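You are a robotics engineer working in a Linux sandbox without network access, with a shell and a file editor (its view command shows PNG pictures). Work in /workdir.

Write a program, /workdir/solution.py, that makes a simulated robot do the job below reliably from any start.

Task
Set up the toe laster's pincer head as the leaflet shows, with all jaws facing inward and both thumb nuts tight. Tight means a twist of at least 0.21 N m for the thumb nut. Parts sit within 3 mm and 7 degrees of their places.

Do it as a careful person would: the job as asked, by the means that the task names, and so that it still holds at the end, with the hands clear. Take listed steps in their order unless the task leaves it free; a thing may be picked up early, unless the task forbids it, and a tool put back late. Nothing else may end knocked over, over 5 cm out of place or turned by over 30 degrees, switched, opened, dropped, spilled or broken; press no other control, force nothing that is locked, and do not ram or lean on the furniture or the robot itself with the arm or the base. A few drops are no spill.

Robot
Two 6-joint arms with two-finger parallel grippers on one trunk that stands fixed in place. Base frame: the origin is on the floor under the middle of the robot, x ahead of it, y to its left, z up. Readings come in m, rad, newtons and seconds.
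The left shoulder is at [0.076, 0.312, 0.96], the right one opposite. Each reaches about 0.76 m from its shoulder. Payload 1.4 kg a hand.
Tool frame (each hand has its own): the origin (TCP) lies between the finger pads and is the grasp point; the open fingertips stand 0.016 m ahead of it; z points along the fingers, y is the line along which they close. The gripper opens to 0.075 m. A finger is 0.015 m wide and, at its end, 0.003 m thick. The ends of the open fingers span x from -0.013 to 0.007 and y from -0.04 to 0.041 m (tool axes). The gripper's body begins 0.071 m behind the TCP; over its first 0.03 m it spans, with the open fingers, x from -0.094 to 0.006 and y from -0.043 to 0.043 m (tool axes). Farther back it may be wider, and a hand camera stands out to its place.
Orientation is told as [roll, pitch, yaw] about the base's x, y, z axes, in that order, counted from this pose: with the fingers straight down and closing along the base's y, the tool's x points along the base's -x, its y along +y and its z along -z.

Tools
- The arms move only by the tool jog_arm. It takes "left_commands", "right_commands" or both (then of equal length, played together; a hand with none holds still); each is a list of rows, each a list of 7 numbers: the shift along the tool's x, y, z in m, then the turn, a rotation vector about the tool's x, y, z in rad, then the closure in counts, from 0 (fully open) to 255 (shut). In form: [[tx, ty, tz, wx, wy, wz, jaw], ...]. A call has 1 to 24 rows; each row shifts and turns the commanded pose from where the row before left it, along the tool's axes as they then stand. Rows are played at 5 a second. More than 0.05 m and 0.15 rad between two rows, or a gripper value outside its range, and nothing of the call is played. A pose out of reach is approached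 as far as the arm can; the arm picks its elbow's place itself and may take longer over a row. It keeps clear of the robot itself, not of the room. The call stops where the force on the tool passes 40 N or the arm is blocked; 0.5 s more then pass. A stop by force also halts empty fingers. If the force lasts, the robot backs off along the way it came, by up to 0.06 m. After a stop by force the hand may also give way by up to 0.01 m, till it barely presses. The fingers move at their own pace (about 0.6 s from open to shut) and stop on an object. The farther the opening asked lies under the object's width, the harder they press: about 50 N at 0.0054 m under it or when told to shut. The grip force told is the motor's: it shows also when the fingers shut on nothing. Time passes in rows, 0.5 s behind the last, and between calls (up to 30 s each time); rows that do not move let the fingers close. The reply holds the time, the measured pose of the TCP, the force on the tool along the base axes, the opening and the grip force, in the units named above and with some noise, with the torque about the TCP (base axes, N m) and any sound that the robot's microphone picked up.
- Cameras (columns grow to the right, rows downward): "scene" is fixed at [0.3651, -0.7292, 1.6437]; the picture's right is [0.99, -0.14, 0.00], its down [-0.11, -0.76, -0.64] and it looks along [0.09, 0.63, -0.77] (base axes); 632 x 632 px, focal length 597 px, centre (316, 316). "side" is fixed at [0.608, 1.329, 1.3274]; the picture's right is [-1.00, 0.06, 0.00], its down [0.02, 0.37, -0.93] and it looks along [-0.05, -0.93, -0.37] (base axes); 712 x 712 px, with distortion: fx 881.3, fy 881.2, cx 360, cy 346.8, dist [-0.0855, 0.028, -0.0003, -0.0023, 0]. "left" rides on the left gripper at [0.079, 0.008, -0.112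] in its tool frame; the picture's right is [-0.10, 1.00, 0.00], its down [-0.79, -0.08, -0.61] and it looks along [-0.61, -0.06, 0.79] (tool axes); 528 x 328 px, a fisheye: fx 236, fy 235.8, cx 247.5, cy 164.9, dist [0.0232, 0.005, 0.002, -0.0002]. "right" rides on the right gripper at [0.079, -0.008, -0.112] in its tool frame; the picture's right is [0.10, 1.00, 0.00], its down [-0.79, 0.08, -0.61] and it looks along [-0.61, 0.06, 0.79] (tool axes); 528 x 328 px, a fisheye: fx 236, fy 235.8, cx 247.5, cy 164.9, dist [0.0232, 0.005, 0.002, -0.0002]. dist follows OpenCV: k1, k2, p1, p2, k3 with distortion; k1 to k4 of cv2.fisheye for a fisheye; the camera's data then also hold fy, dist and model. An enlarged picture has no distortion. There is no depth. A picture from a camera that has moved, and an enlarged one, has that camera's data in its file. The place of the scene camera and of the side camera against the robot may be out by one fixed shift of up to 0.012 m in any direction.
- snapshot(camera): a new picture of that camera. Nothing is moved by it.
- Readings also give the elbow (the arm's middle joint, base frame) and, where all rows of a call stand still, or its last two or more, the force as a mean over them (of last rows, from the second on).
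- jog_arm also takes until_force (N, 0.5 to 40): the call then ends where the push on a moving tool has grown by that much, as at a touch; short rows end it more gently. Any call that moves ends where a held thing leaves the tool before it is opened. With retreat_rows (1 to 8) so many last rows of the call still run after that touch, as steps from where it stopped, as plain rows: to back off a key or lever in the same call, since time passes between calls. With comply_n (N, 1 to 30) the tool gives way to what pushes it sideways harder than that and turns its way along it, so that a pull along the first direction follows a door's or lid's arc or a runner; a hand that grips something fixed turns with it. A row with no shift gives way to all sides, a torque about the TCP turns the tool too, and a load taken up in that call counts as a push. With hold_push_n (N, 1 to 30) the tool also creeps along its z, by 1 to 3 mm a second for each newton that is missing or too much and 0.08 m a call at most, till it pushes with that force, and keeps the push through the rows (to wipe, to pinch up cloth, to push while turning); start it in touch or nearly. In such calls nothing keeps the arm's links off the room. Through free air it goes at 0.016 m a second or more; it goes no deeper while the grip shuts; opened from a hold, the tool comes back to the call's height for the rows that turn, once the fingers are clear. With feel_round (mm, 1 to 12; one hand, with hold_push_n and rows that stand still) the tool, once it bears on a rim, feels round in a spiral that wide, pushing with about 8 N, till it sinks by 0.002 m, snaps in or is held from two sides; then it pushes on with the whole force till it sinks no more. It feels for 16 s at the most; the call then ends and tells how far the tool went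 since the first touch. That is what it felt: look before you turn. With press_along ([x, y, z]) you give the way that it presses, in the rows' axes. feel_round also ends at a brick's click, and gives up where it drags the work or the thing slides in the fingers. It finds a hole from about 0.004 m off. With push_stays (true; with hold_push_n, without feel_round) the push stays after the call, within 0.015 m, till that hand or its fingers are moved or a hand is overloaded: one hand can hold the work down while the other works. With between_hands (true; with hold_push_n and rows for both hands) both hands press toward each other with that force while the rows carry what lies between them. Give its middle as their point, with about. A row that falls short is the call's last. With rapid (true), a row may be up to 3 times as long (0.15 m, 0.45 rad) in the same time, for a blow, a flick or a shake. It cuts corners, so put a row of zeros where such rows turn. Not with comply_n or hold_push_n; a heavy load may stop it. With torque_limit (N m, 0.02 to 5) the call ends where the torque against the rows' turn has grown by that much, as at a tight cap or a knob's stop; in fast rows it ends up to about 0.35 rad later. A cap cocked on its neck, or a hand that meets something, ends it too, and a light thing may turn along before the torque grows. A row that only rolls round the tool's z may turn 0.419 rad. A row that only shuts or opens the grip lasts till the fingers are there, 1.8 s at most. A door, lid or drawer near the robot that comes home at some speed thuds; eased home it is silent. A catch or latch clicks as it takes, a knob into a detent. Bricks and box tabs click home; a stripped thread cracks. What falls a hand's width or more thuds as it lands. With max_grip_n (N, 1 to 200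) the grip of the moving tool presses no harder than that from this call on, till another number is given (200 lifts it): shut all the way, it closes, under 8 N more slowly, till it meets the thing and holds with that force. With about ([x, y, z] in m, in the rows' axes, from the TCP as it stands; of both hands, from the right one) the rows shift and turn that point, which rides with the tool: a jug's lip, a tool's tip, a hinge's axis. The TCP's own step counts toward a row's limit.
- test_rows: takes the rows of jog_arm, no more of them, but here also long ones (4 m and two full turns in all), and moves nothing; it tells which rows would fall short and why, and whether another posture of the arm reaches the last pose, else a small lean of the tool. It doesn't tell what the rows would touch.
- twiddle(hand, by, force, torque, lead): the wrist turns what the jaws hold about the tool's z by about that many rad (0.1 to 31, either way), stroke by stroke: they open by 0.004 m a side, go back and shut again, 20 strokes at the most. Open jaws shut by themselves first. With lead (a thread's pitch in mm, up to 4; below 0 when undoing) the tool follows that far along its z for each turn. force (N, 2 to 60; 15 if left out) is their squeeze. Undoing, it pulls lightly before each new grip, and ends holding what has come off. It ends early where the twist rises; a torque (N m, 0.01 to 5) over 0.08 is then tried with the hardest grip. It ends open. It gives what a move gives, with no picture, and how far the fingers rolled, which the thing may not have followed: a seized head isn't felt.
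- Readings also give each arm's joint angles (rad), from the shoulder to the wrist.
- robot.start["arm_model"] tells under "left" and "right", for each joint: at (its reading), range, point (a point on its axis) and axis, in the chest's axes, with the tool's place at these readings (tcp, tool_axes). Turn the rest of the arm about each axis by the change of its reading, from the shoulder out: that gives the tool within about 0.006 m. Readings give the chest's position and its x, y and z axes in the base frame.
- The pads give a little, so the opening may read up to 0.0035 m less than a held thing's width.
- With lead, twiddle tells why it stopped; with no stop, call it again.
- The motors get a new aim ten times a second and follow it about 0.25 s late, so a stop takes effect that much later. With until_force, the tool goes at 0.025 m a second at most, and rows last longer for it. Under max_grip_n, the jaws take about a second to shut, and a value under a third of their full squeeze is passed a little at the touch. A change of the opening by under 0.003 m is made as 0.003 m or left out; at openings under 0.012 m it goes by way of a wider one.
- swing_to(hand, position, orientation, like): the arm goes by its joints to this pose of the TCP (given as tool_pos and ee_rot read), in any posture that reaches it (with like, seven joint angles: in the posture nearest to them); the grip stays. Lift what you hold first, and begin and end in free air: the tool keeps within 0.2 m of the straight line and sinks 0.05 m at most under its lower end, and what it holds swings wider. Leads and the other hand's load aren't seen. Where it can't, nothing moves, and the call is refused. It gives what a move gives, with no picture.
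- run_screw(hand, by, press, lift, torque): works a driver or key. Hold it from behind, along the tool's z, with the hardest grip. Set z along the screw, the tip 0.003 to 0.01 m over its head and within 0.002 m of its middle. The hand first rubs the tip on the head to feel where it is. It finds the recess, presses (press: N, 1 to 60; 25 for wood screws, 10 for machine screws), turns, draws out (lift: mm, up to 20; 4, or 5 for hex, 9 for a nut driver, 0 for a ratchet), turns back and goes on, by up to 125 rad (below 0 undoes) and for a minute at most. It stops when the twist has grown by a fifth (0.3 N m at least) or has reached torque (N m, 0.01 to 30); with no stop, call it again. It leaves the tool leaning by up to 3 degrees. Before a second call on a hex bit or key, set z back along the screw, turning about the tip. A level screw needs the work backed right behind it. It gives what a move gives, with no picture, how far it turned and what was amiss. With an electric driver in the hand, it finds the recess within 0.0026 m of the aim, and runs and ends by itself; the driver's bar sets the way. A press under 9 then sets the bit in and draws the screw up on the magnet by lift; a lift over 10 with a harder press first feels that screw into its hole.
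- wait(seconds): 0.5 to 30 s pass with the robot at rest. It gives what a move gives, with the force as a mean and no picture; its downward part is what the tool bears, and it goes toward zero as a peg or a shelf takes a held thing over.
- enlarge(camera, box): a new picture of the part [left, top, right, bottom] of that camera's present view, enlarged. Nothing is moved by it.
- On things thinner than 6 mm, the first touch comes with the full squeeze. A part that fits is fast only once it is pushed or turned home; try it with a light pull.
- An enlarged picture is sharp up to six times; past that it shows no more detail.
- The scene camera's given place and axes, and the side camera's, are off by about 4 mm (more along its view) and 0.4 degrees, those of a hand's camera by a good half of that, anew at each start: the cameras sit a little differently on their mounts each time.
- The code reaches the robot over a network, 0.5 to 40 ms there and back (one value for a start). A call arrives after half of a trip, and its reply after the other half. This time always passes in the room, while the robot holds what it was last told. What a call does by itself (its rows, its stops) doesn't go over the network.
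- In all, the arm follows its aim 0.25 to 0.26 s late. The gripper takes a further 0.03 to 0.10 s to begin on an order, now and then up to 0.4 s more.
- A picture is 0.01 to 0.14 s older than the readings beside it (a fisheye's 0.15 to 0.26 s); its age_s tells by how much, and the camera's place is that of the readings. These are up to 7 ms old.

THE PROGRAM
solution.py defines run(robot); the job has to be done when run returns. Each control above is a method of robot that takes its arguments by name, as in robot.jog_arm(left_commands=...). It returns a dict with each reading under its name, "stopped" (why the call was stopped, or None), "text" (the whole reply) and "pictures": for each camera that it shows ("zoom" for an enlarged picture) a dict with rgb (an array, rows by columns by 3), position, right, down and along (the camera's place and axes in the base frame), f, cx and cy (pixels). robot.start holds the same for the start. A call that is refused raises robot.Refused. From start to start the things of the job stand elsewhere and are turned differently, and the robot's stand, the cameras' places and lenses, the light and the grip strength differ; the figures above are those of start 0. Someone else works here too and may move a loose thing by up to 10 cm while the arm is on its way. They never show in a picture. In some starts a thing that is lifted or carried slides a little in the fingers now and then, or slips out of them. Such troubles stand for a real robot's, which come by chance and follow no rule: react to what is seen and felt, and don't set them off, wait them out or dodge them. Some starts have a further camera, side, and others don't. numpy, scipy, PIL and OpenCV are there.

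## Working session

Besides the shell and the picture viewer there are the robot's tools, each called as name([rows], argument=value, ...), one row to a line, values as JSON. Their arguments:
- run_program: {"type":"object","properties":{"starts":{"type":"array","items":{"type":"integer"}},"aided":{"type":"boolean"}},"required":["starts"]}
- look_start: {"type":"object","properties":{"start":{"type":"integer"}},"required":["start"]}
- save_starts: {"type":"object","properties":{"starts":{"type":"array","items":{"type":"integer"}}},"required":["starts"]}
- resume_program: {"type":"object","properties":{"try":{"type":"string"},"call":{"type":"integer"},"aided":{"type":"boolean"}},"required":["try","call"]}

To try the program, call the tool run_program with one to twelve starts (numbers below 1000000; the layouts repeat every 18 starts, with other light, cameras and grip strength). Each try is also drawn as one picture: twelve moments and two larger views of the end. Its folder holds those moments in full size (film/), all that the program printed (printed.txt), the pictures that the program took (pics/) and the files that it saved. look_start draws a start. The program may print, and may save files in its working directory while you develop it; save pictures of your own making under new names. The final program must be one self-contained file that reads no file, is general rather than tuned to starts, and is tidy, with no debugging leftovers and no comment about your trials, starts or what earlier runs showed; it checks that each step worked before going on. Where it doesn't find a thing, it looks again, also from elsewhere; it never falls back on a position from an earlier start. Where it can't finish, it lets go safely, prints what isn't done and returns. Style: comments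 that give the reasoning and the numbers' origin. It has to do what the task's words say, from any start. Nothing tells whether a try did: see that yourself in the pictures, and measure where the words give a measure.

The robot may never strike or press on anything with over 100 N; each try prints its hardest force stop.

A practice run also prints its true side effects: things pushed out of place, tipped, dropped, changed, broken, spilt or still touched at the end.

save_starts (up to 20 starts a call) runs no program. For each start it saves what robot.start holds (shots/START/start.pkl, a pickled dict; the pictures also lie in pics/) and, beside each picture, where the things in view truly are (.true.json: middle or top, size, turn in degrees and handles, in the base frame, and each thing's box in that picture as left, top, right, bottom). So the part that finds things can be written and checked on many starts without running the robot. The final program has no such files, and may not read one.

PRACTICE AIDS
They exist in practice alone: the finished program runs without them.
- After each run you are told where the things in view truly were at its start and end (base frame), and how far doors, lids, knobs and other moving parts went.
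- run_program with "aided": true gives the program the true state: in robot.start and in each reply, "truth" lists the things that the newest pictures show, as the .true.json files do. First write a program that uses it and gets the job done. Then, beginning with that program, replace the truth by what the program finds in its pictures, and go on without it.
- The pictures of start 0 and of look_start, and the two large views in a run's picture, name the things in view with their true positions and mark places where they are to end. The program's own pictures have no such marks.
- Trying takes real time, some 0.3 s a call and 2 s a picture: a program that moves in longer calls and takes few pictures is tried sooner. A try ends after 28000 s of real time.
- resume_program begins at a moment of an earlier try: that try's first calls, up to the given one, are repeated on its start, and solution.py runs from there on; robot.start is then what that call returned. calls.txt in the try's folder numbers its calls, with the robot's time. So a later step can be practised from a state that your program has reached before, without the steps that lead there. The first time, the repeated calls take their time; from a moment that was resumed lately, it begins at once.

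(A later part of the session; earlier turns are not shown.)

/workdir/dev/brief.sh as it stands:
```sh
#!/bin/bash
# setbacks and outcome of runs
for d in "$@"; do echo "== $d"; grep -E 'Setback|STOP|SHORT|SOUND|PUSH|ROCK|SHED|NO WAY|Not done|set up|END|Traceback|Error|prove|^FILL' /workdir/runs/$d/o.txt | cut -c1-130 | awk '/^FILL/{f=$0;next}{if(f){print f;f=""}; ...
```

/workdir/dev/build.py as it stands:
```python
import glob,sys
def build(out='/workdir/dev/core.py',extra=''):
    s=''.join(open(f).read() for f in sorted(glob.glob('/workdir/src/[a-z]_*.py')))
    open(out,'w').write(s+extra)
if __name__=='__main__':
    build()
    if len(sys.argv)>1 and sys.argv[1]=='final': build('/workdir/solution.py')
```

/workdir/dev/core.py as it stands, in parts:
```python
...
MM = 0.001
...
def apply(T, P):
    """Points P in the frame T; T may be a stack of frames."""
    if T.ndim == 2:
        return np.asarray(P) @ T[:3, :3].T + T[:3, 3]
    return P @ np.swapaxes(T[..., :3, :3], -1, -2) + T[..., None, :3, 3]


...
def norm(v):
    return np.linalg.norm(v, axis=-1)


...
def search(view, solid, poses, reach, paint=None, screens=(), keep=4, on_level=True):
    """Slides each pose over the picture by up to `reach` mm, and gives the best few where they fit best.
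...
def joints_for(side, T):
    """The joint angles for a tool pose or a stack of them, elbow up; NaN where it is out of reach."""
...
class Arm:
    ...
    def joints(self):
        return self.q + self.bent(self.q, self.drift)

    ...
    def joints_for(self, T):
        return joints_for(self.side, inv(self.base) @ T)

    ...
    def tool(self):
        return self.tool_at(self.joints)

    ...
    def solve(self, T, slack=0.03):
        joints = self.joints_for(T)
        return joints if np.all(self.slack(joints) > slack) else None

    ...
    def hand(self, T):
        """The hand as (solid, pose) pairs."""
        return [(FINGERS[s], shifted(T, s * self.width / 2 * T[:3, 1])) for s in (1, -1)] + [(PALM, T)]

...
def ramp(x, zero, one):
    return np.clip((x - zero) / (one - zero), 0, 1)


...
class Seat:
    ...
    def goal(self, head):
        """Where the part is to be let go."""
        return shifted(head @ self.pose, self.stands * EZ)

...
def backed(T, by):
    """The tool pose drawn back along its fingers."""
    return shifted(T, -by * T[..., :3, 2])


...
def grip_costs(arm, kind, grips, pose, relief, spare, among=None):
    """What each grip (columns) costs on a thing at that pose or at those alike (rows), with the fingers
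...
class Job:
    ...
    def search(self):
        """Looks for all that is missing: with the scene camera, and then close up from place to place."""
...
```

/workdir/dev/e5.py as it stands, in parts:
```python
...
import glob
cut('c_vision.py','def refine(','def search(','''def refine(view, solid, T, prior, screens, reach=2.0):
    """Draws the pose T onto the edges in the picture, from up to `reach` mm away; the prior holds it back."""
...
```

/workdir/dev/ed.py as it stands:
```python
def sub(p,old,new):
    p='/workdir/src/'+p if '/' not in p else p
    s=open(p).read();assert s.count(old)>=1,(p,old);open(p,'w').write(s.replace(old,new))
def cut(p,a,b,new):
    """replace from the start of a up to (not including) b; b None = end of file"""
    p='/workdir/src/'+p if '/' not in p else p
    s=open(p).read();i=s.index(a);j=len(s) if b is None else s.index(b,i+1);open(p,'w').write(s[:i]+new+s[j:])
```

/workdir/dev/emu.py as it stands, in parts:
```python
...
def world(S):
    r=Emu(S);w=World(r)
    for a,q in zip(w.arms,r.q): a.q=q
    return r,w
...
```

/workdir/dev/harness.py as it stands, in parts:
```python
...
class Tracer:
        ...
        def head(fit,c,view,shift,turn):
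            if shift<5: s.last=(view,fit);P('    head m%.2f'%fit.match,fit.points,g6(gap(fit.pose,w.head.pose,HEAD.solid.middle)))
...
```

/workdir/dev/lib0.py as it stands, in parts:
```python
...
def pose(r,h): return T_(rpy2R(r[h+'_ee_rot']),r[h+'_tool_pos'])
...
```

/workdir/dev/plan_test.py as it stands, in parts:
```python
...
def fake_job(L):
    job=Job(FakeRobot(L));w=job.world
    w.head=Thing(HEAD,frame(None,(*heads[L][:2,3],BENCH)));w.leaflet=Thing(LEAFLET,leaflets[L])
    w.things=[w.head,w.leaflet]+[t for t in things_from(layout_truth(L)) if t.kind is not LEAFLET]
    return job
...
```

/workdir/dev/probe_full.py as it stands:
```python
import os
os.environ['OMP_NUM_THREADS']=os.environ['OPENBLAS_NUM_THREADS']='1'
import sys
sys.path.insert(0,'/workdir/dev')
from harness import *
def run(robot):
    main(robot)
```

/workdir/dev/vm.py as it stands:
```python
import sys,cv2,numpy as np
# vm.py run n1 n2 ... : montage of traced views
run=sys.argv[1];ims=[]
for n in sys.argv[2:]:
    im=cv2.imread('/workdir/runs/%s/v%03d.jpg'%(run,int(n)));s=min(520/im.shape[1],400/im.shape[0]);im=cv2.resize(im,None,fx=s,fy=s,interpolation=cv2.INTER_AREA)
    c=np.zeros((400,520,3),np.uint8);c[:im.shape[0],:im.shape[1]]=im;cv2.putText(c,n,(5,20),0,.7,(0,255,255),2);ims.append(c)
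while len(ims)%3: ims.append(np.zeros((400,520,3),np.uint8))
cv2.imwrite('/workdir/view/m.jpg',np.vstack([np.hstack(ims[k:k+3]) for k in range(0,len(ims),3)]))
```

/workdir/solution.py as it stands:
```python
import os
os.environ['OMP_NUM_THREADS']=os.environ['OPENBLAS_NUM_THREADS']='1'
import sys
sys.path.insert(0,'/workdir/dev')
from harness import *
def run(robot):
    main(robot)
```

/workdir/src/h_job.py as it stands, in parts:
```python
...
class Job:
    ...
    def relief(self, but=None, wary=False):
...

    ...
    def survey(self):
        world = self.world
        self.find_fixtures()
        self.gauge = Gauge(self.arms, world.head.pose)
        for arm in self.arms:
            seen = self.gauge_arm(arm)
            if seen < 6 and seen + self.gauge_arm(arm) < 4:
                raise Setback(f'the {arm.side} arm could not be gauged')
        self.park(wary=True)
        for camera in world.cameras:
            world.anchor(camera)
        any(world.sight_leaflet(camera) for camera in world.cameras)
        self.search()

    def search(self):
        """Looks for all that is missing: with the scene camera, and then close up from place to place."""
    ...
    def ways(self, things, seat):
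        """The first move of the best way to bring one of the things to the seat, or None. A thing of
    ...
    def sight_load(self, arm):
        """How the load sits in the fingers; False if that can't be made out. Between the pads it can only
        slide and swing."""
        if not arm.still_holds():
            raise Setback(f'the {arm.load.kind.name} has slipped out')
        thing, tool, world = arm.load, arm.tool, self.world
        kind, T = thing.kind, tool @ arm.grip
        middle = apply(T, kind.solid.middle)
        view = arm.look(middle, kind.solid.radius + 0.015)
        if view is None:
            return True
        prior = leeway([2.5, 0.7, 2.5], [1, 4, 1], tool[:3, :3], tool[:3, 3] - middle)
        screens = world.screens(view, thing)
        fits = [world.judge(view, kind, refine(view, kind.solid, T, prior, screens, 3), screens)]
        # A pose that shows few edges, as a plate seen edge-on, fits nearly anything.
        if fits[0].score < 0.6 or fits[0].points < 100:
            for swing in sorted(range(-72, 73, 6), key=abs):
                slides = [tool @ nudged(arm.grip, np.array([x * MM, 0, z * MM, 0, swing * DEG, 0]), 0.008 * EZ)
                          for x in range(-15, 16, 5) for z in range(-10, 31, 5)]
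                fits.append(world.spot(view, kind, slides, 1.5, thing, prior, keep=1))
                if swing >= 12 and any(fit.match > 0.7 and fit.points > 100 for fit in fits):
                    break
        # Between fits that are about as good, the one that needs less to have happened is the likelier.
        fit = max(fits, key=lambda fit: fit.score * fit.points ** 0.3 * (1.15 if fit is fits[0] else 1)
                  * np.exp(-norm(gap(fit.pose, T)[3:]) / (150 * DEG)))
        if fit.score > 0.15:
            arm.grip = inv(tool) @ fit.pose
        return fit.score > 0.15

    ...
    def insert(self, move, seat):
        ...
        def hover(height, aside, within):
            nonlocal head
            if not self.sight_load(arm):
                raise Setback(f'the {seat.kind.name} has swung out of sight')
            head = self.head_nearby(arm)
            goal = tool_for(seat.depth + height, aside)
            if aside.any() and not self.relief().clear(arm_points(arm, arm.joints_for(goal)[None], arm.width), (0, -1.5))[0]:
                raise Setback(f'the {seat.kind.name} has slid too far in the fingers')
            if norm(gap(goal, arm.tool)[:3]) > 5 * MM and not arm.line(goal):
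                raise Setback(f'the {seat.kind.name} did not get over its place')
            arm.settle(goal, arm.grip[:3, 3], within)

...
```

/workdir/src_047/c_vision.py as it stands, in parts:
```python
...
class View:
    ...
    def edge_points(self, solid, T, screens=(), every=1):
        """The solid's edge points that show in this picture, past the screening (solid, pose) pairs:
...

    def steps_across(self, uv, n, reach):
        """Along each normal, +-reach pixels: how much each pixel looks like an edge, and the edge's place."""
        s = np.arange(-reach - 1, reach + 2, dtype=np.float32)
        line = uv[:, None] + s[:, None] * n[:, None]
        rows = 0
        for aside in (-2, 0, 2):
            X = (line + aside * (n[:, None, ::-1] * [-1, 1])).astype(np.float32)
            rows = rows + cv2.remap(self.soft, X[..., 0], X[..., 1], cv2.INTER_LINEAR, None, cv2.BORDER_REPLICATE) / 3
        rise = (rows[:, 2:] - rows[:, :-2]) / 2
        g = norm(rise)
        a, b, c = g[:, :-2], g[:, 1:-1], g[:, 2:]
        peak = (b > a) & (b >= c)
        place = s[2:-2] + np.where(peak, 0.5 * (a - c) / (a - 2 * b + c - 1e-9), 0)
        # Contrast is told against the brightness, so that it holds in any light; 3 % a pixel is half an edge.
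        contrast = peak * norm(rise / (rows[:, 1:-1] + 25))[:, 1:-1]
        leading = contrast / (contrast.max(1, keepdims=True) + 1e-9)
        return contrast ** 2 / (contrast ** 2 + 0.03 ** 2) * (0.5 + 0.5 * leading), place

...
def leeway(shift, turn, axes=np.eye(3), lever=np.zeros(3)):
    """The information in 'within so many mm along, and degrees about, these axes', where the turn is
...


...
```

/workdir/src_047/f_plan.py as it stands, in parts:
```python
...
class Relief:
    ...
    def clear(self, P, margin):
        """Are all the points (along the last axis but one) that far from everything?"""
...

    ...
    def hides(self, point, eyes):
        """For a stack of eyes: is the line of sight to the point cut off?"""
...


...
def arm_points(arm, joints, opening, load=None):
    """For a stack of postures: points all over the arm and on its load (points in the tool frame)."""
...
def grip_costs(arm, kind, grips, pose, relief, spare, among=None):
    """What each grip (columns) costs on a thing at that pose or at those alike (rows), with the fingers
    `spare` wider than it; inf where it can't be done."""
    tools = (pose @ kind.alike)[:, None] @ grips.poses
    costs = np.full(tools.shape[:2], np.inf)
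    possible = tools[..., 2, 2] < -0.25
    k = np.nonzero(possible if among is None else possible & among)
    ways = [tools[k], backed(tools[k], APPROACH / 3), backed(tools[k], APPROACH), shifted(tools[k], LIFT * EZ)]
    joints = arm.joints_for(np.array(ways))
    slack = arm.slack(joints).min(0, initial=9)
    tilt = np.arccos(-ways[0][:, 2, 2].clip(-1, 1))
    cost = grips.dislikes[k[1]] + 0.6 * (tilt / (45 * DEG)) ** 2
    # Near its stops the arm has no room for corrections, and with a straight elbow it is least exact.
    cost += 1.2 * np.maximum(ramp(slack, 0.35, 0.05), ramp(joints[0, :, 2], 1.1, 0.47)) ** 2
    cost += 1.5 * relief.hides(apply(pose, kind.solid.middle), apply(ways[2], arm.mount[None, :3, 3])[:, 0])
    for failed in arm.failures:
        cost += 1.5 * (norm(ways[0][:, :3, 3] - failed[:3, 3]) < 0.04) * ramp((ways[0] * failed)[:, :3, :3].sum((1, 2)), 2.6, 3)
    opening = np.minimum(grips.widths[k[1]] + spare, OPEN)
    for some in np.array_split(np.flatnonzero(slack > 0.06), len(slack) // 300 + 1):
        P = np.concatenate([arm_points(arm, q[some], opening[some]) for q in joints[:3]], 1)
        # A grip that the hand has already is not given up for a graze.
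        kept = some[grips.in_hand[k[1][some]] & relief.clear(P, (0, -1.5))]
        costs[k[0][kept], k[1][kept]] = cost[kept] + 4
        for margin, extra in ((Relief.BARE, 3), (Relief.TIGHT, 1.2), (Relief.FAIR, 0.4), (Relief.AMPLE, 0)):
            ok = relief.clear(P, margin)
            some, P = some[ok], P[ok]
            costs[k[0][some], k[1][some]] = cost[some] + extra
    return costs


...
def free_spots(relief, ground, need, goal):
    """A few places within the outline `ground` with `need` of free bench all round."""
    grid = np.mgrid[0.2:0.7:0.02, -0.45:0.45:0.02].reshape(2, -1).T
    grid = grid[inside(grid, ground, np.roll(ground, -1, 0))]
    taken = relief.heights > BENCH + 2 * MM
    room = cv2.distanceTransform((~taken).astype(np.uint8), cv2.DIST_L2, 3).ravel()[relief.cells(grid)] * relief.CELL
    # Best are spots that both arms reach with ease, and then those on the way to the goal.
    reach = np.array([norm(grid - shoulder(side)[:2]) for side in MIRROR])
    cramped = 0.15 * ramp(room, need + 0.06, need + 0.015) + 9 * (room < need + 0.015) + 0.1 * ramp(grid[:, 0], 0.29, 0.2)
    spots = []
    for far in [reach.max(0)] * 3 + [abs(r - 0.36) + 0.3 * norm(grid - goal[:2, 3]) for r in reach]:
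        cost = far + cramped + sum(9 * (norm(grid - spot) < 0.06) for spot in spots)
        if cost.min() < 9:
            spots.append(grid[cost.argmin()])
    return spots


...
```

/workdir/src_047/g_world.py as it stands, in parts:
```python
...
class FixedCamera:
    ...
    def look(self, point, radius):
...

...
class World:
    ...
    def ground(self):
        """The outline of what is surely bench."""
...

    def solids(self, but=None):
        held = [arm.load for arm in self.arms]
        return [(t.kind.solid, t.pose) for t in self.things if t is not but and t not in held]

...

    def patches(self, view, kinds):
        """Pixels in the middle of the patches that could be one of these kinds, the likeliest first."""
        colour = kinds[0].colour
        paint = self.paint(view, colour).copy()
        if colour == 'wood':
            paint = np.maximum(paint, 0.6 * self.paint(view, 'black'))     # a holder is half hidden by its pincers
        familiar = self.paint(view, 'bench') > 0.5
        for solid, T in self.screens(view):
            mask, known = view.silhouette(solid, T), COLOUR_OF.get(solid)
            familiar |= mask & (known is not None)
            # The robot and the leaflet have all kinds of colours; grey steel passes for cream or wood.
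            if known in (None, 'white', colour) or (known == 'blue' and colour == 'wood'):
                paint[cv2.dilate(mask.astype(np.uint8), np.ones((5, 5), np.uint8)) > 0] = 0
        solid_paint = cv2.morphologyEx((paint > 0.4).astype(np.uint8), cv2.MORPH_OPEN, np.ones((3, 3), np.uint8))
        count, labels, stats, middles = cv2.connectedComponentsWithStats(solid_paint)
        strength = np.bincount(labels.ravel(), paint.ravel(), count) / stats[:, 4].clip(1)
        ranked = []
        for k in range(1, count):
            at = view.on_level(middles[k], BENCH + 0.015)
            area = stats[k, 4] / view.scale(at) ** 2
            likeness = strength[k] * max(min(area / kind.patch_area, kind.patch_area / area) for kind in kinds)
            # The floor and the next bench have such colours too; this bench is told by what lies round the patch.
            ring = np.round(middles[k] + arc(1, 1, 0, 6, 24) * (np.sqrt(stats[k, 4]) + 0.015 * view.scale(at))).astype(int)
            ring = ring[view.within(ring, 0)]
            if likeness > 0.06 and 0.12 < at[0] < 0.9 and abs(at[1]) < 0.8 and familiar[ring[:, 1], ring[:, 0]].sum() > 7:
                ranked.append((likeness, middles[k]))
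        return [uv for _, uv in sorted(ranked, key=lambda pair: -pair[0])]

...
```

View /workdir/view/m.jpg

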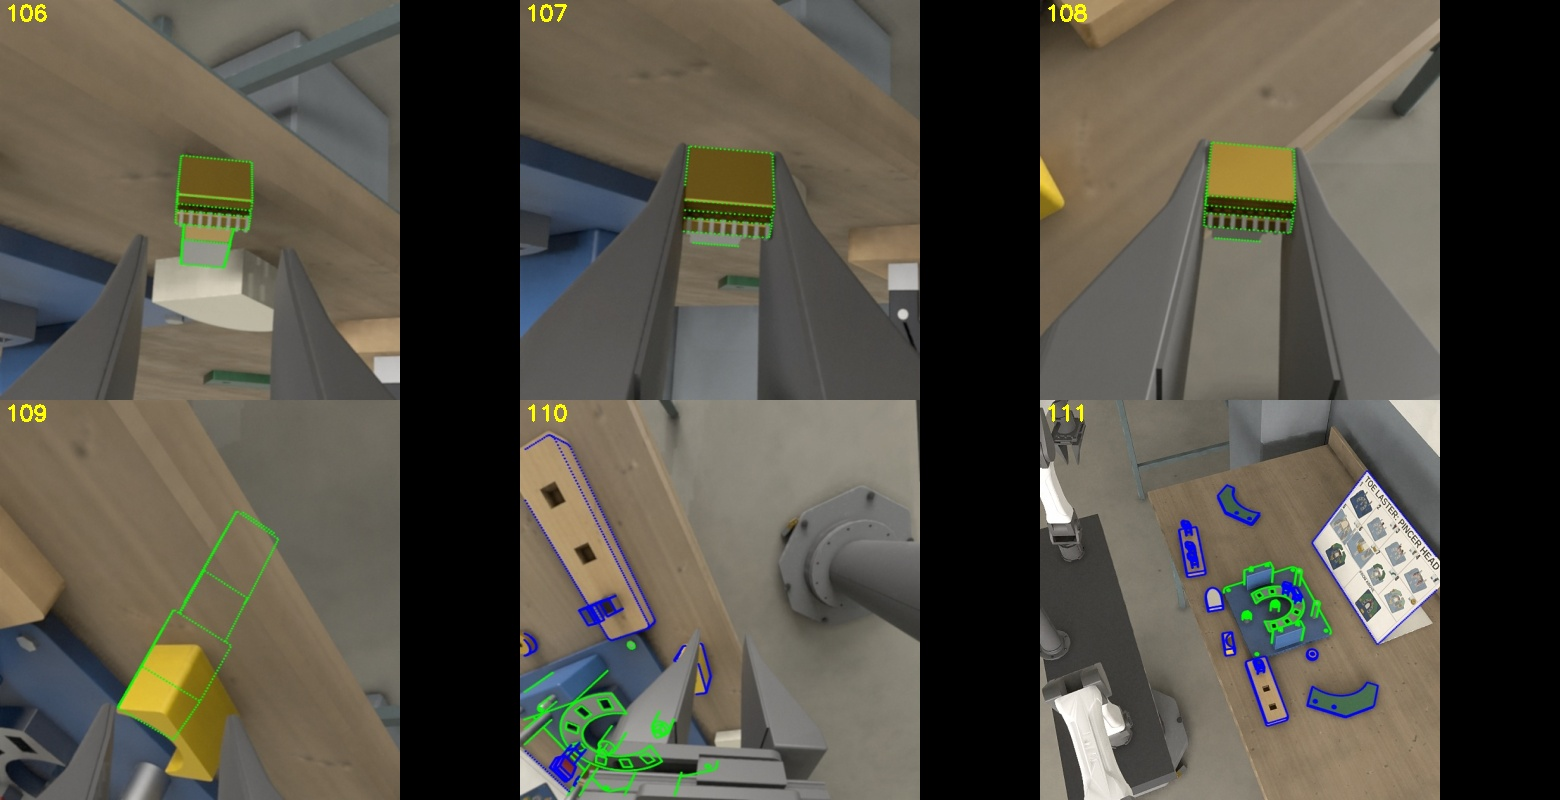

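```bash
cd /workdir/dev; cat > an_feel.py <<'EOF'
import re,sys,collections,numpy as np
def vec(l): return np.array(re.search(r'\[([-\d. ]+)\]',l).group(1).split(),float)
out=collections.defaultdict(list)
for d in sys.argv[1:]:
    L=open(d+'/o.txt').read().split('\n');cur=None;felt=False
    for i,l in enumerate(L):
        if l.startswith('  way') and 'held' in l and ' seat' in l:
            k=l.split()[1];cur=[];out[k].append((d.split('start')[1],re.search(r'>(\d+)',l).group(1),re.search(r'cost ([\d.]+)',l).group(1),cur))
        if l.startswith('  PUSH') or l.startswith('FILL'): cur=None
        if l.startswith('  FEEL'): felt=True
        if l.startswith('Setback') and cur is not None: cur.append('X');cur=None
        if l.startswith('      sink') and cur is not None:
            ld=[x for x in L[i+1:i+3] if x.startswith('    load v')]
            sw=np.linalg.norm(vec(ld[0])[3:]) if ld else 99
            cur.append(('f' if felt else 's')+('(%.0f)'%sw if sw>2.5 else ''));felt=False
for k,v in out.items():
    print(k,len(v),'; '.join(f"{s}/{t}/{c}:"+''.join(x) for s,t,c,x in v))
EOF
python3 an_feel.py ../runs/048_*; bash brief.sh 048_start{210,201,212} | grep -v 'torque grew' | grep -v '^FILL\|prove\|ROCK' | cut -c1-120
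```

```text
toe 4 201/1/0.1:s; 210/10/0.3:s; 212/0/0.0:sf; 216/51/3.0:s
corner 10 201/36/2.4:s; 201/1/0.6:sf; 210/20/2.5:sf; 210/0/0.9:sf; 212/22/2.2:sf; 212/1/0.6:sf; 216/55/7.4:sff(5)s(64)sfsff(74)X; 216/54/6.6:sf(28)X; 216/55/9.5:X; 216/54/10.3:sf
side 12 201/0/0.0:s; 201/0/0.6:sf; 201/0/0.0:sf; 201/0/0.0:sff; 210/9/0.6:s; 210/1/0.6:s; 210/10/0.3:sf; 210/30/1.8:s; 212/0/0.6:s; 212/0/0.6:sf; 212/0/0.0:sf; 212/0/1.8:sf
insole 4 201/20/0.8:s; 210/18/1.3:X; 210/20/1.6:s; 212/10/0.6:sf
last 3 201/0/0.0:sf; 210/0/0.0:sf; 212/10/0.0:s
wiper 6 201/0/0.1:s; 201/0/0.0:s; 210/22/0.8:s; 210/0/0.0:s(4)f(7)f(8)s; 212/10/0.1:s(7)f(3); 212/0/0.0:s(8)f
thumb 6 201/1/0.0:sf; 201/31/0.7:sff(3)s; 210/10/0.2:sf(4); 210/40/0.8:sffs; 212/10/0.0:s; 212/30/0.4:sf
== 048_start210
      STOP#392 jog_arm stopped in row 4 (right hand): the held thing left the tool; the commanded pose is now the measur
Setback: the right arm was held up.
The head is set up and both thumb nuts are tight.
END #1008 t1647
== 048_start201
The head is set up and both thumb nuts are tight.
END #940 t1607
== 048_start212
The head is set up and both thumb nuts are tight.
END #922 t1554
```

```bash
cd /workdir/runs; awk '/^FILL corner/{c++} c==1' 048_start216/o.txt | grep -v '^      v\|^    head' | cut -c1-125 | head -64; grep '  way' 047_start216/o.txt | grep -v held | cut -c1-110 | head -12
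```

```text
FILL corner pincer #154 t223 r270
  way corner pincer right [495 -477 740]y177 cost 7.3 tilt 53>53 w18 seat #154 t223 r272
    sight corner pincer v019 s0.71 m0.74 f0.79 n413 [1.1 0.4 0.4 -0.1 -0.2 -0.5]
      line 1 [1.6 0.2 0.4 -0.0 0.0 0.1] F [-2 0 1]
      settle 1 [-0.5 -0.1 -0.5 -0.1 0.4 -0.1] F [-1 0 -0]
      line 1 [3.9 -1.3 5.7 -0.3 -0.7 -0.1] F [-0 0 -3]
    load v020 s0.68 m0.71 f0.86 n364 [0.2 -1.4 0.3 -0.3 2.1 -2.0] w17.7
  way corner pincer right held cost 7.4 tilt 55>55 w18 seat #163 t240 r288
    load v021 s0.73 m0.77 f0.80 n334 [-0.0 -0.1 0.5 -0.5 1.2 -0.9] w17.7
      line 1 [-0.2 -0.2 4.4 0.1 -0.1 -0.1] F [2 2 -1]
      settle 1 [-0.0 -0.2 -2.1 0.0 0.2 -0.0] F [-3 -1 -1]
    load v023 s0.64 m0.71 f0.64 n127 [-6.0 -0.6 4.8 -0.4 -4.2 -0.4] w17.7
      line 1 [0.8 2.5 -0.3 0.3 -0.3 0.3] F [-2 -1 -2]
      settle 1 [-0.3 0.4 0.4 -0.1 -0.0 0.1] F [2 1 0]
      sink 0 [-3.2 -0.9 -8.1 -0.4 0.8 -0.1] F [2 2 2]
    load v025 s0.46 m0.70 f0.55 n33 [-0.6 0.2 0.6 -0.1 -0.8 0.1] w17.5
  FEEL #185 t259 r333
      sink 0 [-1.5 -1.1 -9.3 -0.2 0.6 0.1] F [1 0 1]
    load v027 s0.64 m0.72 f0.71 n128 [4.0 0.4 -3.6 -0.2 1.9 -0.4] w17.5
  FEEL #198 t297 r376
      sink 0 [-3.2 -1.0 -4.7 -0.2 1.0 0.1] F [2 1 -0]
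    load v029 s0.20 m0.53 f0.13 n58 [-14.8 0.4 -9.3 -0.1 -5.0 -0.0] w17.5
      line 1 [-0.3 -0.1 -6.1 0.1 0.1 -0.1] F [-1 -0 2]
    load v031 s0.27 m0.75 f0.42 n12 [1.2 -0.9 24.5 0.0 2.3 -0.2] w17.5
      line 1 [-4.1 4.2 3.4 0.7 0.9 0.6] F [1 -0 -1]
      settle 1 [0.9 0.4 1.5 -0.2 -0.3 -0.2] F [1 0 -3]
    load v033 s0.54 m0.59 f0.74 n157 [2.2 -0.0 -2.7 0.0 2.4 -0.8] w17.5
      settle 0 [0.8 1.5 3.3 -0.1 -0.6 -0.1] F [-2 -2 -1]
      sink 0 [-2.8 -0.8 -7.6 -0.7 0.5 -0.2] F [-1 -2 -0]
    load v035 s0.46 m0.53 f0.62 n109 [-46.0 0.2 22.8 0.4 -63.5 0.1] w17.5
      line 1 [-4.0 -1.7 -10.8 -0.5 1.1 0.1] F [-1 -2 1]
    load v037 s0.61 m0.69 f0.76 n126 [58.2 -0.8 -37.0 0.1 64.4 0.5] w17.5
      line 1 [-2.2 -1.0 2.6 -0.5 0.5 0.2] F [4 2 -0]
      settle 1 [0.5 -0.3 -0.8 -0.2 -0.2 -0.0] F [-2 -2 -1]
    load v039 s0.61 m0.67 f0.74 n162 [-1.3 -0.6 0.5 0.2 -1.1 -0.0] w17.5
      settle 1 [-0.2 -0.1 -0.6 0.3 0.1 0.2] F [2 1 -2]
      sink 0 [-1.7 -0.7 -6.7 0.0 0.7 0.3] F [-1 1 -0]
    load v041 s0.00 m0.00 f0.00 n0 [0.0 0.0 0.0 0.0 0.0 0.0] w17.5
  FEEL #267 t389 r542
      sink 0 [-1.7 -0.9 -2.3 -0.3 0.6 -0.2] F [2 1 1]
    load v043 s0.52 m0.77 f0.65 n31 [-0.2 0.3 0.8 -0.2 -0.6 -0.0] w17.7
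      line 1 [0.4 0.2 7.3 0.2 -0.3 0.0] F [1 -1 -2]
    load v045 s0.50 m0.76 f0.64 n29 [0.0 0.2 0.1 -0.1 -0.0 0.1] w17.7
      line 1 [2.2 2.1 3.3 0.4 -0.6 0.1] F [-1 -0 -0]
      settle 1 [1.0 0.1 1.2 0.0 -0.4 -0.1] F [-3 -3 -2]
    load v047 s0.64 m0.76 f0.61 n78 [1.0 0.3 -0.9 0.0 0.9 0.2] w17.7
      settle 1 [0.6 0.2 0.3 -0.2 -0.5 -0.1] F [-1 -2 -2]
      sink 0 [-2.6 -0.9 -7.3 -0.5 0.4 -0.0] F [0 -1 -0]
    load v049 s0.43 m0.80 f0.49 n24 [0.0 -0.2 0.2 0.0 -0.0 -0.0] w17.7
  FEEL #303 t450 r666
      sink 0 [-2.7 -0.9 -9.9 -0.1 1.2 -0.4] F [1 1 1]
    load v051 s0.00 m0.00 f0.00 n0 [0.0 0.0 0.0 0.0 0.0 0.0] w17.5
  FEEL #314 t484 r724
      sink 0 [-0.9 0.2 -7.2 -0.3 0.5 -0.2] F [-3 -2 0]
    load v053 s0.15 m0.32 f0.20 n73 [-54.8 0.4 -4.5 -0.2 -73.7 0.1] w17.5
      line 1 [-1.9 4.2 -25.4 1.2 1.0 0.4] F [-3 -2 5]
    load v055 s0.26 m0.54 f0.29 n38 [-10.5 -0.2 -21.9 -0.2 -26.4 -0.0] w17.5
Setback: the corner pincer has slid too far in the fingers.
    load v057 s0.27 m0.64 f0.29 n28 [0.0 0.1 0.4 0.2 2.0 0.1] w17.5
  NO WAY corner pincer #336 t534 r820
  SHED #336 t534 r820
      line 1 [-24.4 -21.9 -49.6 -7.0 6.9 -1.5] F [-3 -2 12]
      STOP#342 jog_arm stopped in row 4 (right hand): the held thing left the tool; the commanded pose is now the measured on
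      line 0 [3.6 -19.1 29.2 1.4 -1.2 0.1] F [1 0 -2]
  way toe pincer right [402 -400 740]y36 cost 4.9 tilt 0>0 w26 stop [403 -33 740]y140 #91 t149 r188
  way toe pincer right [404 -31 740]y140 cost 1.9 tilt 50>50 w26 seat #110 t183 r226
  way corner pincer right [495 -477 740]y177 cost 7.3 tilt 53>53 w18 seat #140 t220 r279
  way corner pincer left [562 252 740]y46 cost 8.5 tilt 10>10 w20 stop [403 -27 740]y-140 #180 t263 r336
  way corner pincer right [402 133 740]y-140 cost 4.5 tilt 36>36 w18 seat #200 t301 r377
  way side pincer left [481 -220 745]y176 cost 6.0 tilt 53>53 w18 seat #263 t366 r466
  way side pincer right [426 200 745]y170 cost 3.9 tilt 36>36 w18 seat #306 t423 r529
  way side pincer left [434 244 746]y170 cost 6.6 tilt 0>0 w16 stop [402 134 740]y-120 #341 t471 r591
  way side pincer right [402 134 740]y-120 cost 3.6 tilt 36>36 w18 seat #359 t504 r628
  way side pincer left [449 337 745]y170 cost 4.4 tilt 45>45 w18 seat #399 t546 r676
  way insole pad right [441 58 740]y80 cost 4.0 tilt 30>30 w46 seat #438 t590 r720
  way last guide right [429 -108 740]y-12 cost 0.3 tilt 20>20 w54 seat #489 t640 r779
```

```bash
cd /workdir/dev; python3 vm.py 048_start216 21 23 25 27 29 35 37 41 53
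```

```text
(no output)
```

View /workdir/view/m.jpg

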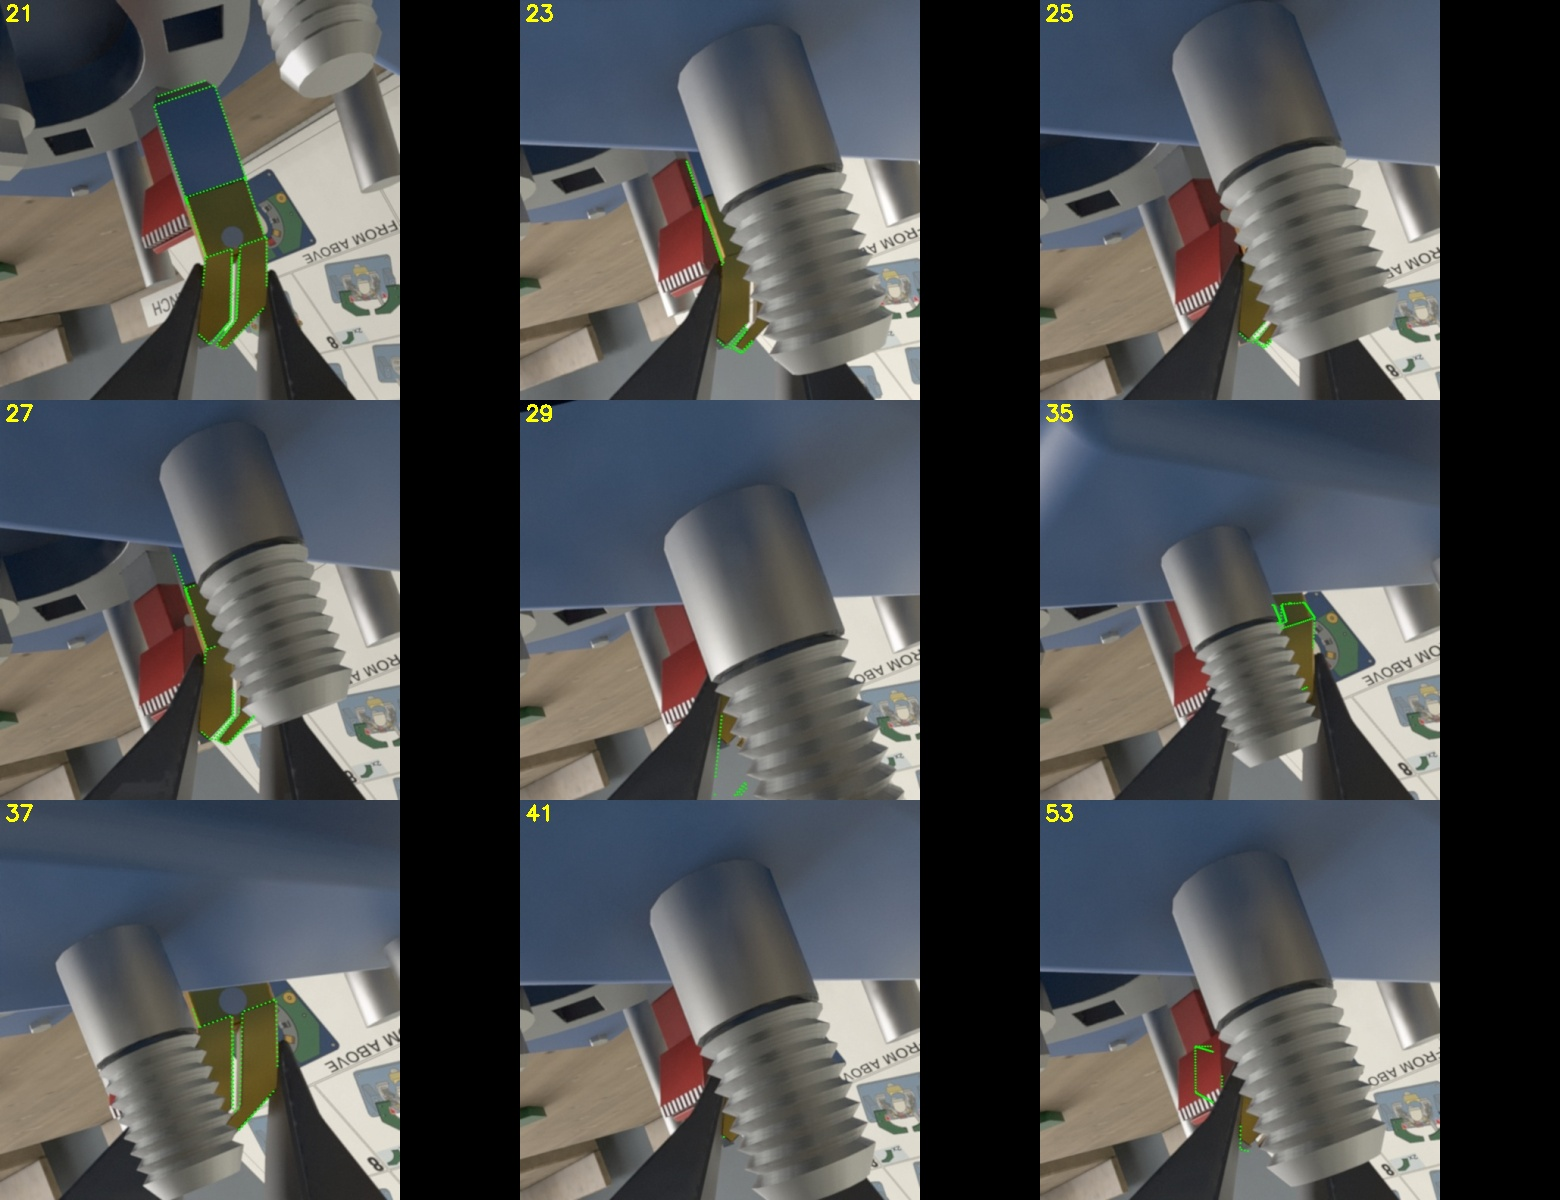

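```bash
cd /workdir/dev; cat plan_test.py; grep -n 'ground\|trodden\|inside(' ../src/*.py
```

```text
from util import *
heads=pickle.load(open('/workdir/dev/heads.pkl','rb'));leaflets=pickle.load(open('/workdir/dev/leaflets.pkl','rb'))
def fake_job(L):
    job=Job(FakeRobot(L));w=job.world
    w.head=Thing(HEAD,frame(None,(*heads[L][:2,3],BENCH)));w.leaflet=Thing(LEAFLET,leaflets[L])
    w.things=[w.head,w.leaflet]+[t for t in things_from(layout_truth(L)) if t.kind is not LEAFLET]
    return job
def play(job,seat):
    s='';w=job.world
    for it in range(16):
        before=list(w.things)
        try: m=job.choose(seat)
        except Setback as e:
            w.things=before
            t=[t for t in w.things if t.kind is seat.kind and not t.seat and (t.kind is not PLATE or t.pose[2,2]*seat.pose[2,2]>0)]
            if not t: return s+'none'
            t=t[0];rel=job.relief(t)
            s+='FAIL'+str([[int(np.isfinite(grip_costs(a,t.kind,t.kind.grips,p,rel,sp)).sum()) for a in job.arms] for p,sp in ((t.pose,TO_PICK),(seat.goal(w.head.pose),TO_LET_GO))]).replace(' ','')
            t.pose=w.head.pose@seat.pose;t.seat=seat;seat.thing=t;return s
        tl=lambda T:np.degrees(np.arccos(-(T@m.grip)[2,2]))
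        if m.thing.kind is not seat.kind: s+='('+m.thing.kind.name[:2]+')'
        s+=f"{m.arm.side[0].upper()}{m.cost:.1f}"+(('d%d_'%(m.opening/MM) if m.drags else 'p')+'%.0f@%.0f/%.0f'%(norm(m.stroke)/MM,np.degrees(np.arctan2(*m.stroke[1::-1])),np.degrees(np.arccos(-m.start[2,2]))) if type(m).__name__=='Push' else f'/{tl(m.end):.0f}')
        m.thing.pose=m.end
        if getattr(m,'last',0):
            m.thing.seat=seat;seat.thing=m.thing
            if seat.kind is NUT:
                a,st=plan_stroke(job.arms,w.head.pose@seat.pose,job.relief(m.thing));s+='~%s%d'%(a.side[0],len(st)) if a else '~NONE'
            return s
        s+='>'
    return s
if __name__=='__main__':
  for L in sys.argv[1:]:
    n,dx,dy=(list(map(int,L.split(':')))+[0,0])[:3]
    t0=time.time();job=fake_job(n)
    for t in job.world.things: t.pose=shifted(t.pose,np.array([dx,dy,0])*MM)
    print(f'{L}: '+' '.join(seat.kind.name.split()[0][:2]+':'+play(job,seat) for seat in job.world.seats),f'{time.time()-t0:.0f}s',flush=True)
../src/a_geom.py:185:                pts.append(self.lifted(grid[inside(grid, ring[:, :2], np.roll(ring[:, :2], -1, 0))], ring[0, 2]))
../src/a_geom.py:206:            hit[k] = ((t > 0) & (t < 1) & (u >= 0) & (u <= 1)).any(1) | inside((q0 + q1) / 2, self.a, self.b)
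../src/a_geom.py:210:def inside(Q, a, b):
../src/f_plan.py:177:def free_spots(relief, ground, need, goal):
../src/f_plan.py:178:    """A few places within the outline `ground` with `need` of free bench all round."""
../src/f_plan.py:180:    grid = grid[inside(grid, ground, np.roll(ground, -1, 0))]
../src/f_plan.py:194:def stops_for(thing, relief, ground, goal):
../src/f_plan.py:198:    spots = free_spots(relief, ground, solid.radius if lying else norm((solid.corners - solid.middle)[:, :2]).max(), goal)
../src/f_plan.py:319:def plan_shed(arm, relief, ground):
../src/f_plan.py:325:    for spot in free_spots(relief, ground, arm.load.kind.solid.radius, arm.tool):
../src/g_world.py:47:        self.trodden = []   # where things have stood: there is bench between them
../src/g_world.py:58:    def ground(self):
../src/g_world.py:60:        self.trodden = np.vstack([*self.trodden] + [apply(T, solid.corners)[:, :2] for solid, T in self.solids()])
../src/g_world.py:61:        self.trodden = self.trodden[ConvexHull(self.trodden).vertices]
../src/g_world.py:62:        return self.trodden
../src/g_world.py:273:        for poses, ground, prior, keep in trials:
../src/g_world.py:275:                fit = self.identify(view, kind, poses(kind), ray, ground, prior, keep)
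../src/h_job.py:204:            moves += [plan(self.arms, thing, goal, relief, stops_for(thing, later or relief, world.ground(), goal), later)
../src/h_job.py:362:        tool = plan_shed(arm, relief, self.world.ground())
../src/h_job.py:418:            # A sunflower's pattern covers the ground evenly; the chamfers forgive about 1.5 mm.
```

```bash
cd /workdir/dev; export OMP_NUM_THREADS=1 OPENBLAS_NUM_THREADS=1; cat > e4.py <<'EOF'
from ed import *
cut('f_plan.py',"def free_spots(","    taken = relief","""def free_spots(relief, ground, need, goal):
    \"\"\"A few places within the convex hull `ground` with `need` of free bench all round.\"\"\"
    grid = np.mgrid[0.2:0.7:0.02, -0.45:0.45:0.02].reshape(2, -1).T
    inland = -(grid @ ground.equations[:, :2].T + ground.equations[:, 2]).max(1)
""")
sub('f_plan.py',"""    spots = []
    for far in""","""    # The bench may end right outside the hull, and what topples there goes over its edge.
    cramped += 0.1 * ramp(inland, 0.06, 0.01) + 9 * (inland < 0.01)
    spots = []
    for far in""")
sub('g_world.py',"        self.trodden = []   # where things have stood: there is bench between them\n","        self.ground = None\n")
cut('g_world.py',"    def ground(self):","    def solids(",'''    def stake_out(self):
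        """There is surely bench between the things as they were found; nothing is put down beyond."""
        self.ground = ConvexHull(np.vstack([apply(T, solid.corners)[:, :2] for solid, T in self.solids()]))

''')
sub('h_job.py',"world.ground()","world.ground")
sub('h_job.py',"""for camera in world.cameras)
        self.search()
""","""for camera in world.cameras)
        self.search()
        world.stake_out()
""")
sub('/workdir/dev/plan_test.py',"    return job\ndef play","    w.stake_out();return job\ndef play")
sub('/workdir/dev/plan_test.py',"np.array([dx,dy,0])*MM)\n","np.array([dx,dy,0])*MM)\n    job.world.stake_out()\n")
sub('f_plan.py',"""    cost += 1.5 * relief.hides(apply(pose, kind.solid.middle), apply(ways[2], arm.mount[None, :3, 3])[:, 0])
""","""    # The hand camera has to see the thing, from both ends of the approach; close by, even a peg fills its view.
    eyes = apply(np.array([ways[0], ways[2]]), arm.mount[None, :3, 3])
    cost += 1.5 * sum(relief.hides(apply(pose, kind.solid.middle), eye[:, 0]) for eye in eyes).clip(0, 1)
    cost += 1.5 * ~relief.clear(eyes[0], (24, 12))
""")
sub('h_job.py',"""        view = arm.look(middle, kind.solid.radius + 0.015)
        if view is None:
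            return True
        prior = leeway([2.5, 0.7, 2.5], [1, 4, 1], tool[:3, :3], tool[:3, 3] - middle)
        screens = world.screens(view, thing)
""","""        view = arm.look(middle, kind.solid.radius + 0.015)
        screens = view and world.screens(view, thing)
        # Where the head hides most of what the fingers leave to be seen, a fit would do more harm than good.
        if not view or view.share_shown(kind.solid, T, screens, arm.hand(tool)) < 0.6:
            return True
        prior = leeway([2.5, 0.7, 2.5], [1, 4, 1], tool[:3, :3], tool[:3, 3] - middle)
""")
sub('c_vision.py',"""    def steps_across(""",'''    def share_shown(self, solid, T, screens, anyway=()):
        """How much of the solid's edges shows past the screens, of what shows past those that count anyway."""
        return len(self.edge_points(solid, T, screens)[0]) / max(len(self.edge_points(solid, T, anyway)[0]), 1)

    def steps_across(''')
cut('g_world.py',"        if view is None:\n            return False\n        shown, whole","    def patches(","""        return bool(view) and view.share_shown(thing.kind.solid, thing.pose, self.screens(view, thing)) > 0.7

""")
sub('h_job.py',"""            if aside.any() and not self.relief().clear(arm_points(arm, arm.joints_for(goal)[None], arm.width), (0, -1.5))[0]:
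""","""            joints = arm.solve(goal, -0.01)
            if joints is None or (aside.any() and not self.relief().clear(arm_points(arm, joints[None], arm.width), (0, -1.5))):
""")
EOF
cp -r ../src ../src_048; python3 e4.py; python3 build.py; (timeout 560 python3 plan_test.py 0 4 6 7 10 11 > /tmp/p1.txt 2>&1 &) ; timeout 560 python3 plan_test.py 13 15 17 16 1 2 3 > /tmp/p2.txt 2>&1; sleep 15; cat /tmp/p1.txt /tmp/p2.txt
```

```text
0: to:(wi)L2.9p50@-165/35>R4.7/45 co:R5.5/45 co:L7.6/10>R4.5/36 si:L4.9/45 si:R3.7/36 si:L6.5/0>L3.5/40 si:L4.1/45 in:R4.0/30 la:R0.2/10 wi:L4.7/50 wi:R2.9/20 th:R2.9/40~l25 th:L4.4/50~r28 45s
4: to:R0.0/0 co:R1.4/0 co:R4.4/10>R1.4/0 si:R0.0/0 si:R0.9/10 si:R1.3/10 si:R3.8/36 in:L6.5/0>R1.8/10 la:R1.1/0 wi:L2.6/20 wi:R1.8/0 th:R0.6/0~r34 th:R0.9/10~r34 42s
6: to:(in)L1.8d45_50@90/4>(th)R7.1/40>(wi)L2.6p50@-165/20>R0.3/20 co:R2.8/10 co:L6.1/40>R2.1/10 si:R0.7/10 si:R0.9/20 si:R1.3/20 si:R3.6/36 in:R6.3/30>R1.8/10 la:R0.1/10 wi:L2.9/30 wi:R2.3/0 th:R0.7/10~r31 th:R2.9/10~r34 90s
7: to:(co)R2.5p50@180/20>R3.5/20>R0.1/10 co:R3.8/24 co:R9.8/10>R6.2/60>R1.4/0 si:R0.3/0 si:R0.0/0 si:R0.2/0 si:R2.5/20 in:L7.9/30>L2.6/20 la:R5.4/40>R0.1/10 wi:L6.7/0>L2.3/10 wi:R2.0/0 th:L1.1/0~l34 th:R3.5/30~r34 68s
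10: to:(in)L2.8d60_50@150/43>(th)R3.0d45_50@-90/47>R4.1/0>R0.7/30 co:R3.8/29 co:L6.9/0>R3.8/29 si:R1.3/30 si:R3.2/29 si:L3.1/0>R0.1/10 si:L4.2/36 in:L7.8/50 la:R1.2/10 wi:L9.0/30>L3.0/30 wi:R2.3/10 th:R2.4/30~l26 th:R4.4/40~r34 41s
11: to:R0.1/10 co:R3.7/24 co:R13.0/30>R1.4/0 si:R0.2/0 si:R0.1/0 si:R2.3/10 si:L3.9/10>L0.9/10 in:L5.3/0>L1.8/10 la:R0.6/0 wi:L6.2/0>L1.8/0 wi:R1.8/0 th:R0.8/10~l34 th:R1.2/10~r34 46s
13: to:(th)R5.9/10>R3.2p50@-105/20>R2.7p50@-120/20>R6.3/45>R0.1/10 co:R3.6/24 co:L3.6/22 si:R0.2/0 si:R0.1/0 si:R1.5/0 si:L0.9/10 in:L2.8/10 la:R0.2/10 wi:L6.6/0>L1.8/0 wi:R1.8/0 th:R0.7/10~l34 th:R1.9/10~r34 71s
15: to:(th)L7.9/30>L1.6/30 co:L1.4/0 co:R1.4/0 si:L0.6/0 si:R0.6/0 si:L3.7/29 si:L0.2/0 in:L5.3/0>L1.8/10 la:R1.1/0 wi:L3.4/10 wi:R1.8/0 th:L0.6/0~l34 th:L1.5/10~r34 48s
17: to:R4.7/40>R0.3/10 co:R3.8/29 co:L5.0/0>R2.0/10 si:R0.1/0 si:R0.7/0 si:R0.8/10 si:R3.2/29 in:R8.9/20>R1.8/10 la:R1.2/10 wi:L3.5/40 wi:R2.3/10 th:R0.8/10~r34 th:R0.9/10~r34 48s
16: to:R3.3/29 co:R5.0/29 co:L3.6/22 si:L0.2/0 si:R0.2/0 si:R2.7/40 si:L1.3/30 in:L2.1/20 la:R0.5/20 wi:L7.8/20>L2.3/10 wi:R2.3/10 th:L0.7/10~l34 th:R3.7/50~r34 33s
1: to:R0.1/10 co:L1.5/10 co:R3.6/10 si:L0.6/0 si:R2.1/0 si:L3.0/0>L0.0/0 si:L0.2/0 in:L1.8/10 la:R1.6/10 wi:L2.1/0 wi:R1.8/0 th:L0.7/10~l34 th:R0.6/0~r34 48s
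2: to:R4.0/30>R0.3/20 co:R3.8/29 co:L6.3/30>R2.5/10 si:R0.9/20 si:R0.0/0 si:R0.4/10 si:R3.6/36 in:L4.0/40 la:R0.3/20 wi:L2.6/20 wi:R2.0/0 th:L0.9/10~l28 th:L3.6/50~r34 47s
3: to:R0.1/0 co:R4.0/29 co:L4.4/0>R1.4/0 si:R0.0/0 si:R0.6/0 si:R1.9/0 si:R3.2/20>R0.0/0 in:L2.0/20 la:R0.0/0 wi:L6.5/0>L2.0/0 wi:R1.8/0 th:R0.6/0~l34 th:L2.9/30~r34 48s
```

```bash
cd /workdir/dev; export OMP_NUM_THREADS=1 OPENBLAS_NUM_THREADS=1; cat > t16.py <<'EOF'
from plan_test import *
job=fake_job(3);w=job.world
for seat in w.seats:
    t=[t for t in w.things if t.kind is seat.kind and not t.seat and (t.kind is not PLATE or t.pose[2,2]*seat.pose[2,2]>0)][0]
    rel=job.relief(t);goal=seat.goal(w.head.pose);out=[]
    for arm in job.arms:
        tools=(goal@t.kind.alike)[:,None]@t.kind.grips.poses
        c=grip_costs(arm,t.kind,t.kind.grips,goal,rel,TO_LET_GO);k=np.nonzero(np.isfinite(c));T=tools[k]
        if not len(T): out.append(None);continue
        eyes=apply(np.array([T,backed(T,APPROACH)]),arm.mount[None,:3,3]);m=apply(goal,t.kind.solid.middle)
        h=[rel.hides(m,e[:,0]) for e in eyes];n=~rel.clear(eyes[0],(24,12));b=c[k].argmin()
        out.append((len(T),round(c.min(),1),int(h[0].sum()),int(h[1].sum()),int(n.sum()),'best',int(h[0][b]),int(h[1][b]),int(n[b])))
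    print(seat.kind.name,out)
    t.pose=w.head.pose@seat.pose;t.seat=seat;seat.thing=t
EOF
python3 t16.py | sed 's/np.float64//g'
```

```text
toe pincer [(31, (0.4), 0, 0, 0, 'best', 0, 0, 0), (63, (0.0), 0, 0, 0, 'best', 0, 0, 0)]
corner pincer [(10, (1.7), 2, 2, 4, 'best', 0, 0, 0), (41, (0.8), 10, 9, 2, 'best', 0, 0, 0)]
corner pincer [(20, (1.6), 8, 8, 0, 'best', 0, 0, 0), (42, (0.7), 2, 1, 4, 'best', 0, 0, 0)]
side pincer [(67, (0.4), 25, 18, 0, 'best', 0, 0, 0), (66, (0.0), 3, 2, 0, 'best', 0, 0, 0)]
side pincer [(34, (0.7), 0, 0, 0, 'best', 0, 0, 0), (119, (0.0), 25, 18, 0, 'best', 0, 0, 0)]
side pincer [(65, (0.0), 28, 20, 0, 'best', 0, 0, 0), (84, (0.0), 0, 0, 0, 'best', 0, 0, 0)]
side pincer [(32, (0.5), 0, 0, 0, 'best', 0, 0, 0), (93, (0.0), 32, 24, 0, 'best', 0, 0, 0)]
insole pad [(39, (1.0), 0, 0, 0, 'best', 0, 0, 0), (61, (0.9), 0, 0, 0, 'best', 0, 0, 0)]
last guide [(32, (0.0), 0, 0, 0, 'best', 0, 0, 0), (37, (0.0), 0, 0, 0, 'best', 0, 0, 0)]
wiper plate [(27, (0.4), 0, 0, 0, 'best', 0, 0, 0), (30, (0.4), 0, 0, 0, 'best', 0, 0, 0)]
wiper plate [None, (31, (0.4), 0, 0, 0, 'best', 0, 0, 0)]
thumb nut [(1869, (0.0), 0, 0, 0, 'best', 0, 0, 0), (1652, (0.0), 0, 0, 5, 'best', 0, 0, 0)]
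thumb nut [(286, (0.5), 0, 0, 5, 'best', 0, 0, 0), (2181, (0.0), 0, 0, 0, 'best', 0, 0, 0)]
```

```bash
cd /workdir/dev && python3 build.py && python3 dead.py; cp probe_full.py ../solution.py
```

```text
never read: ['_', '__init__']
unused in hover {'head'}
unused in goes_in {'head'}
long lines []
```

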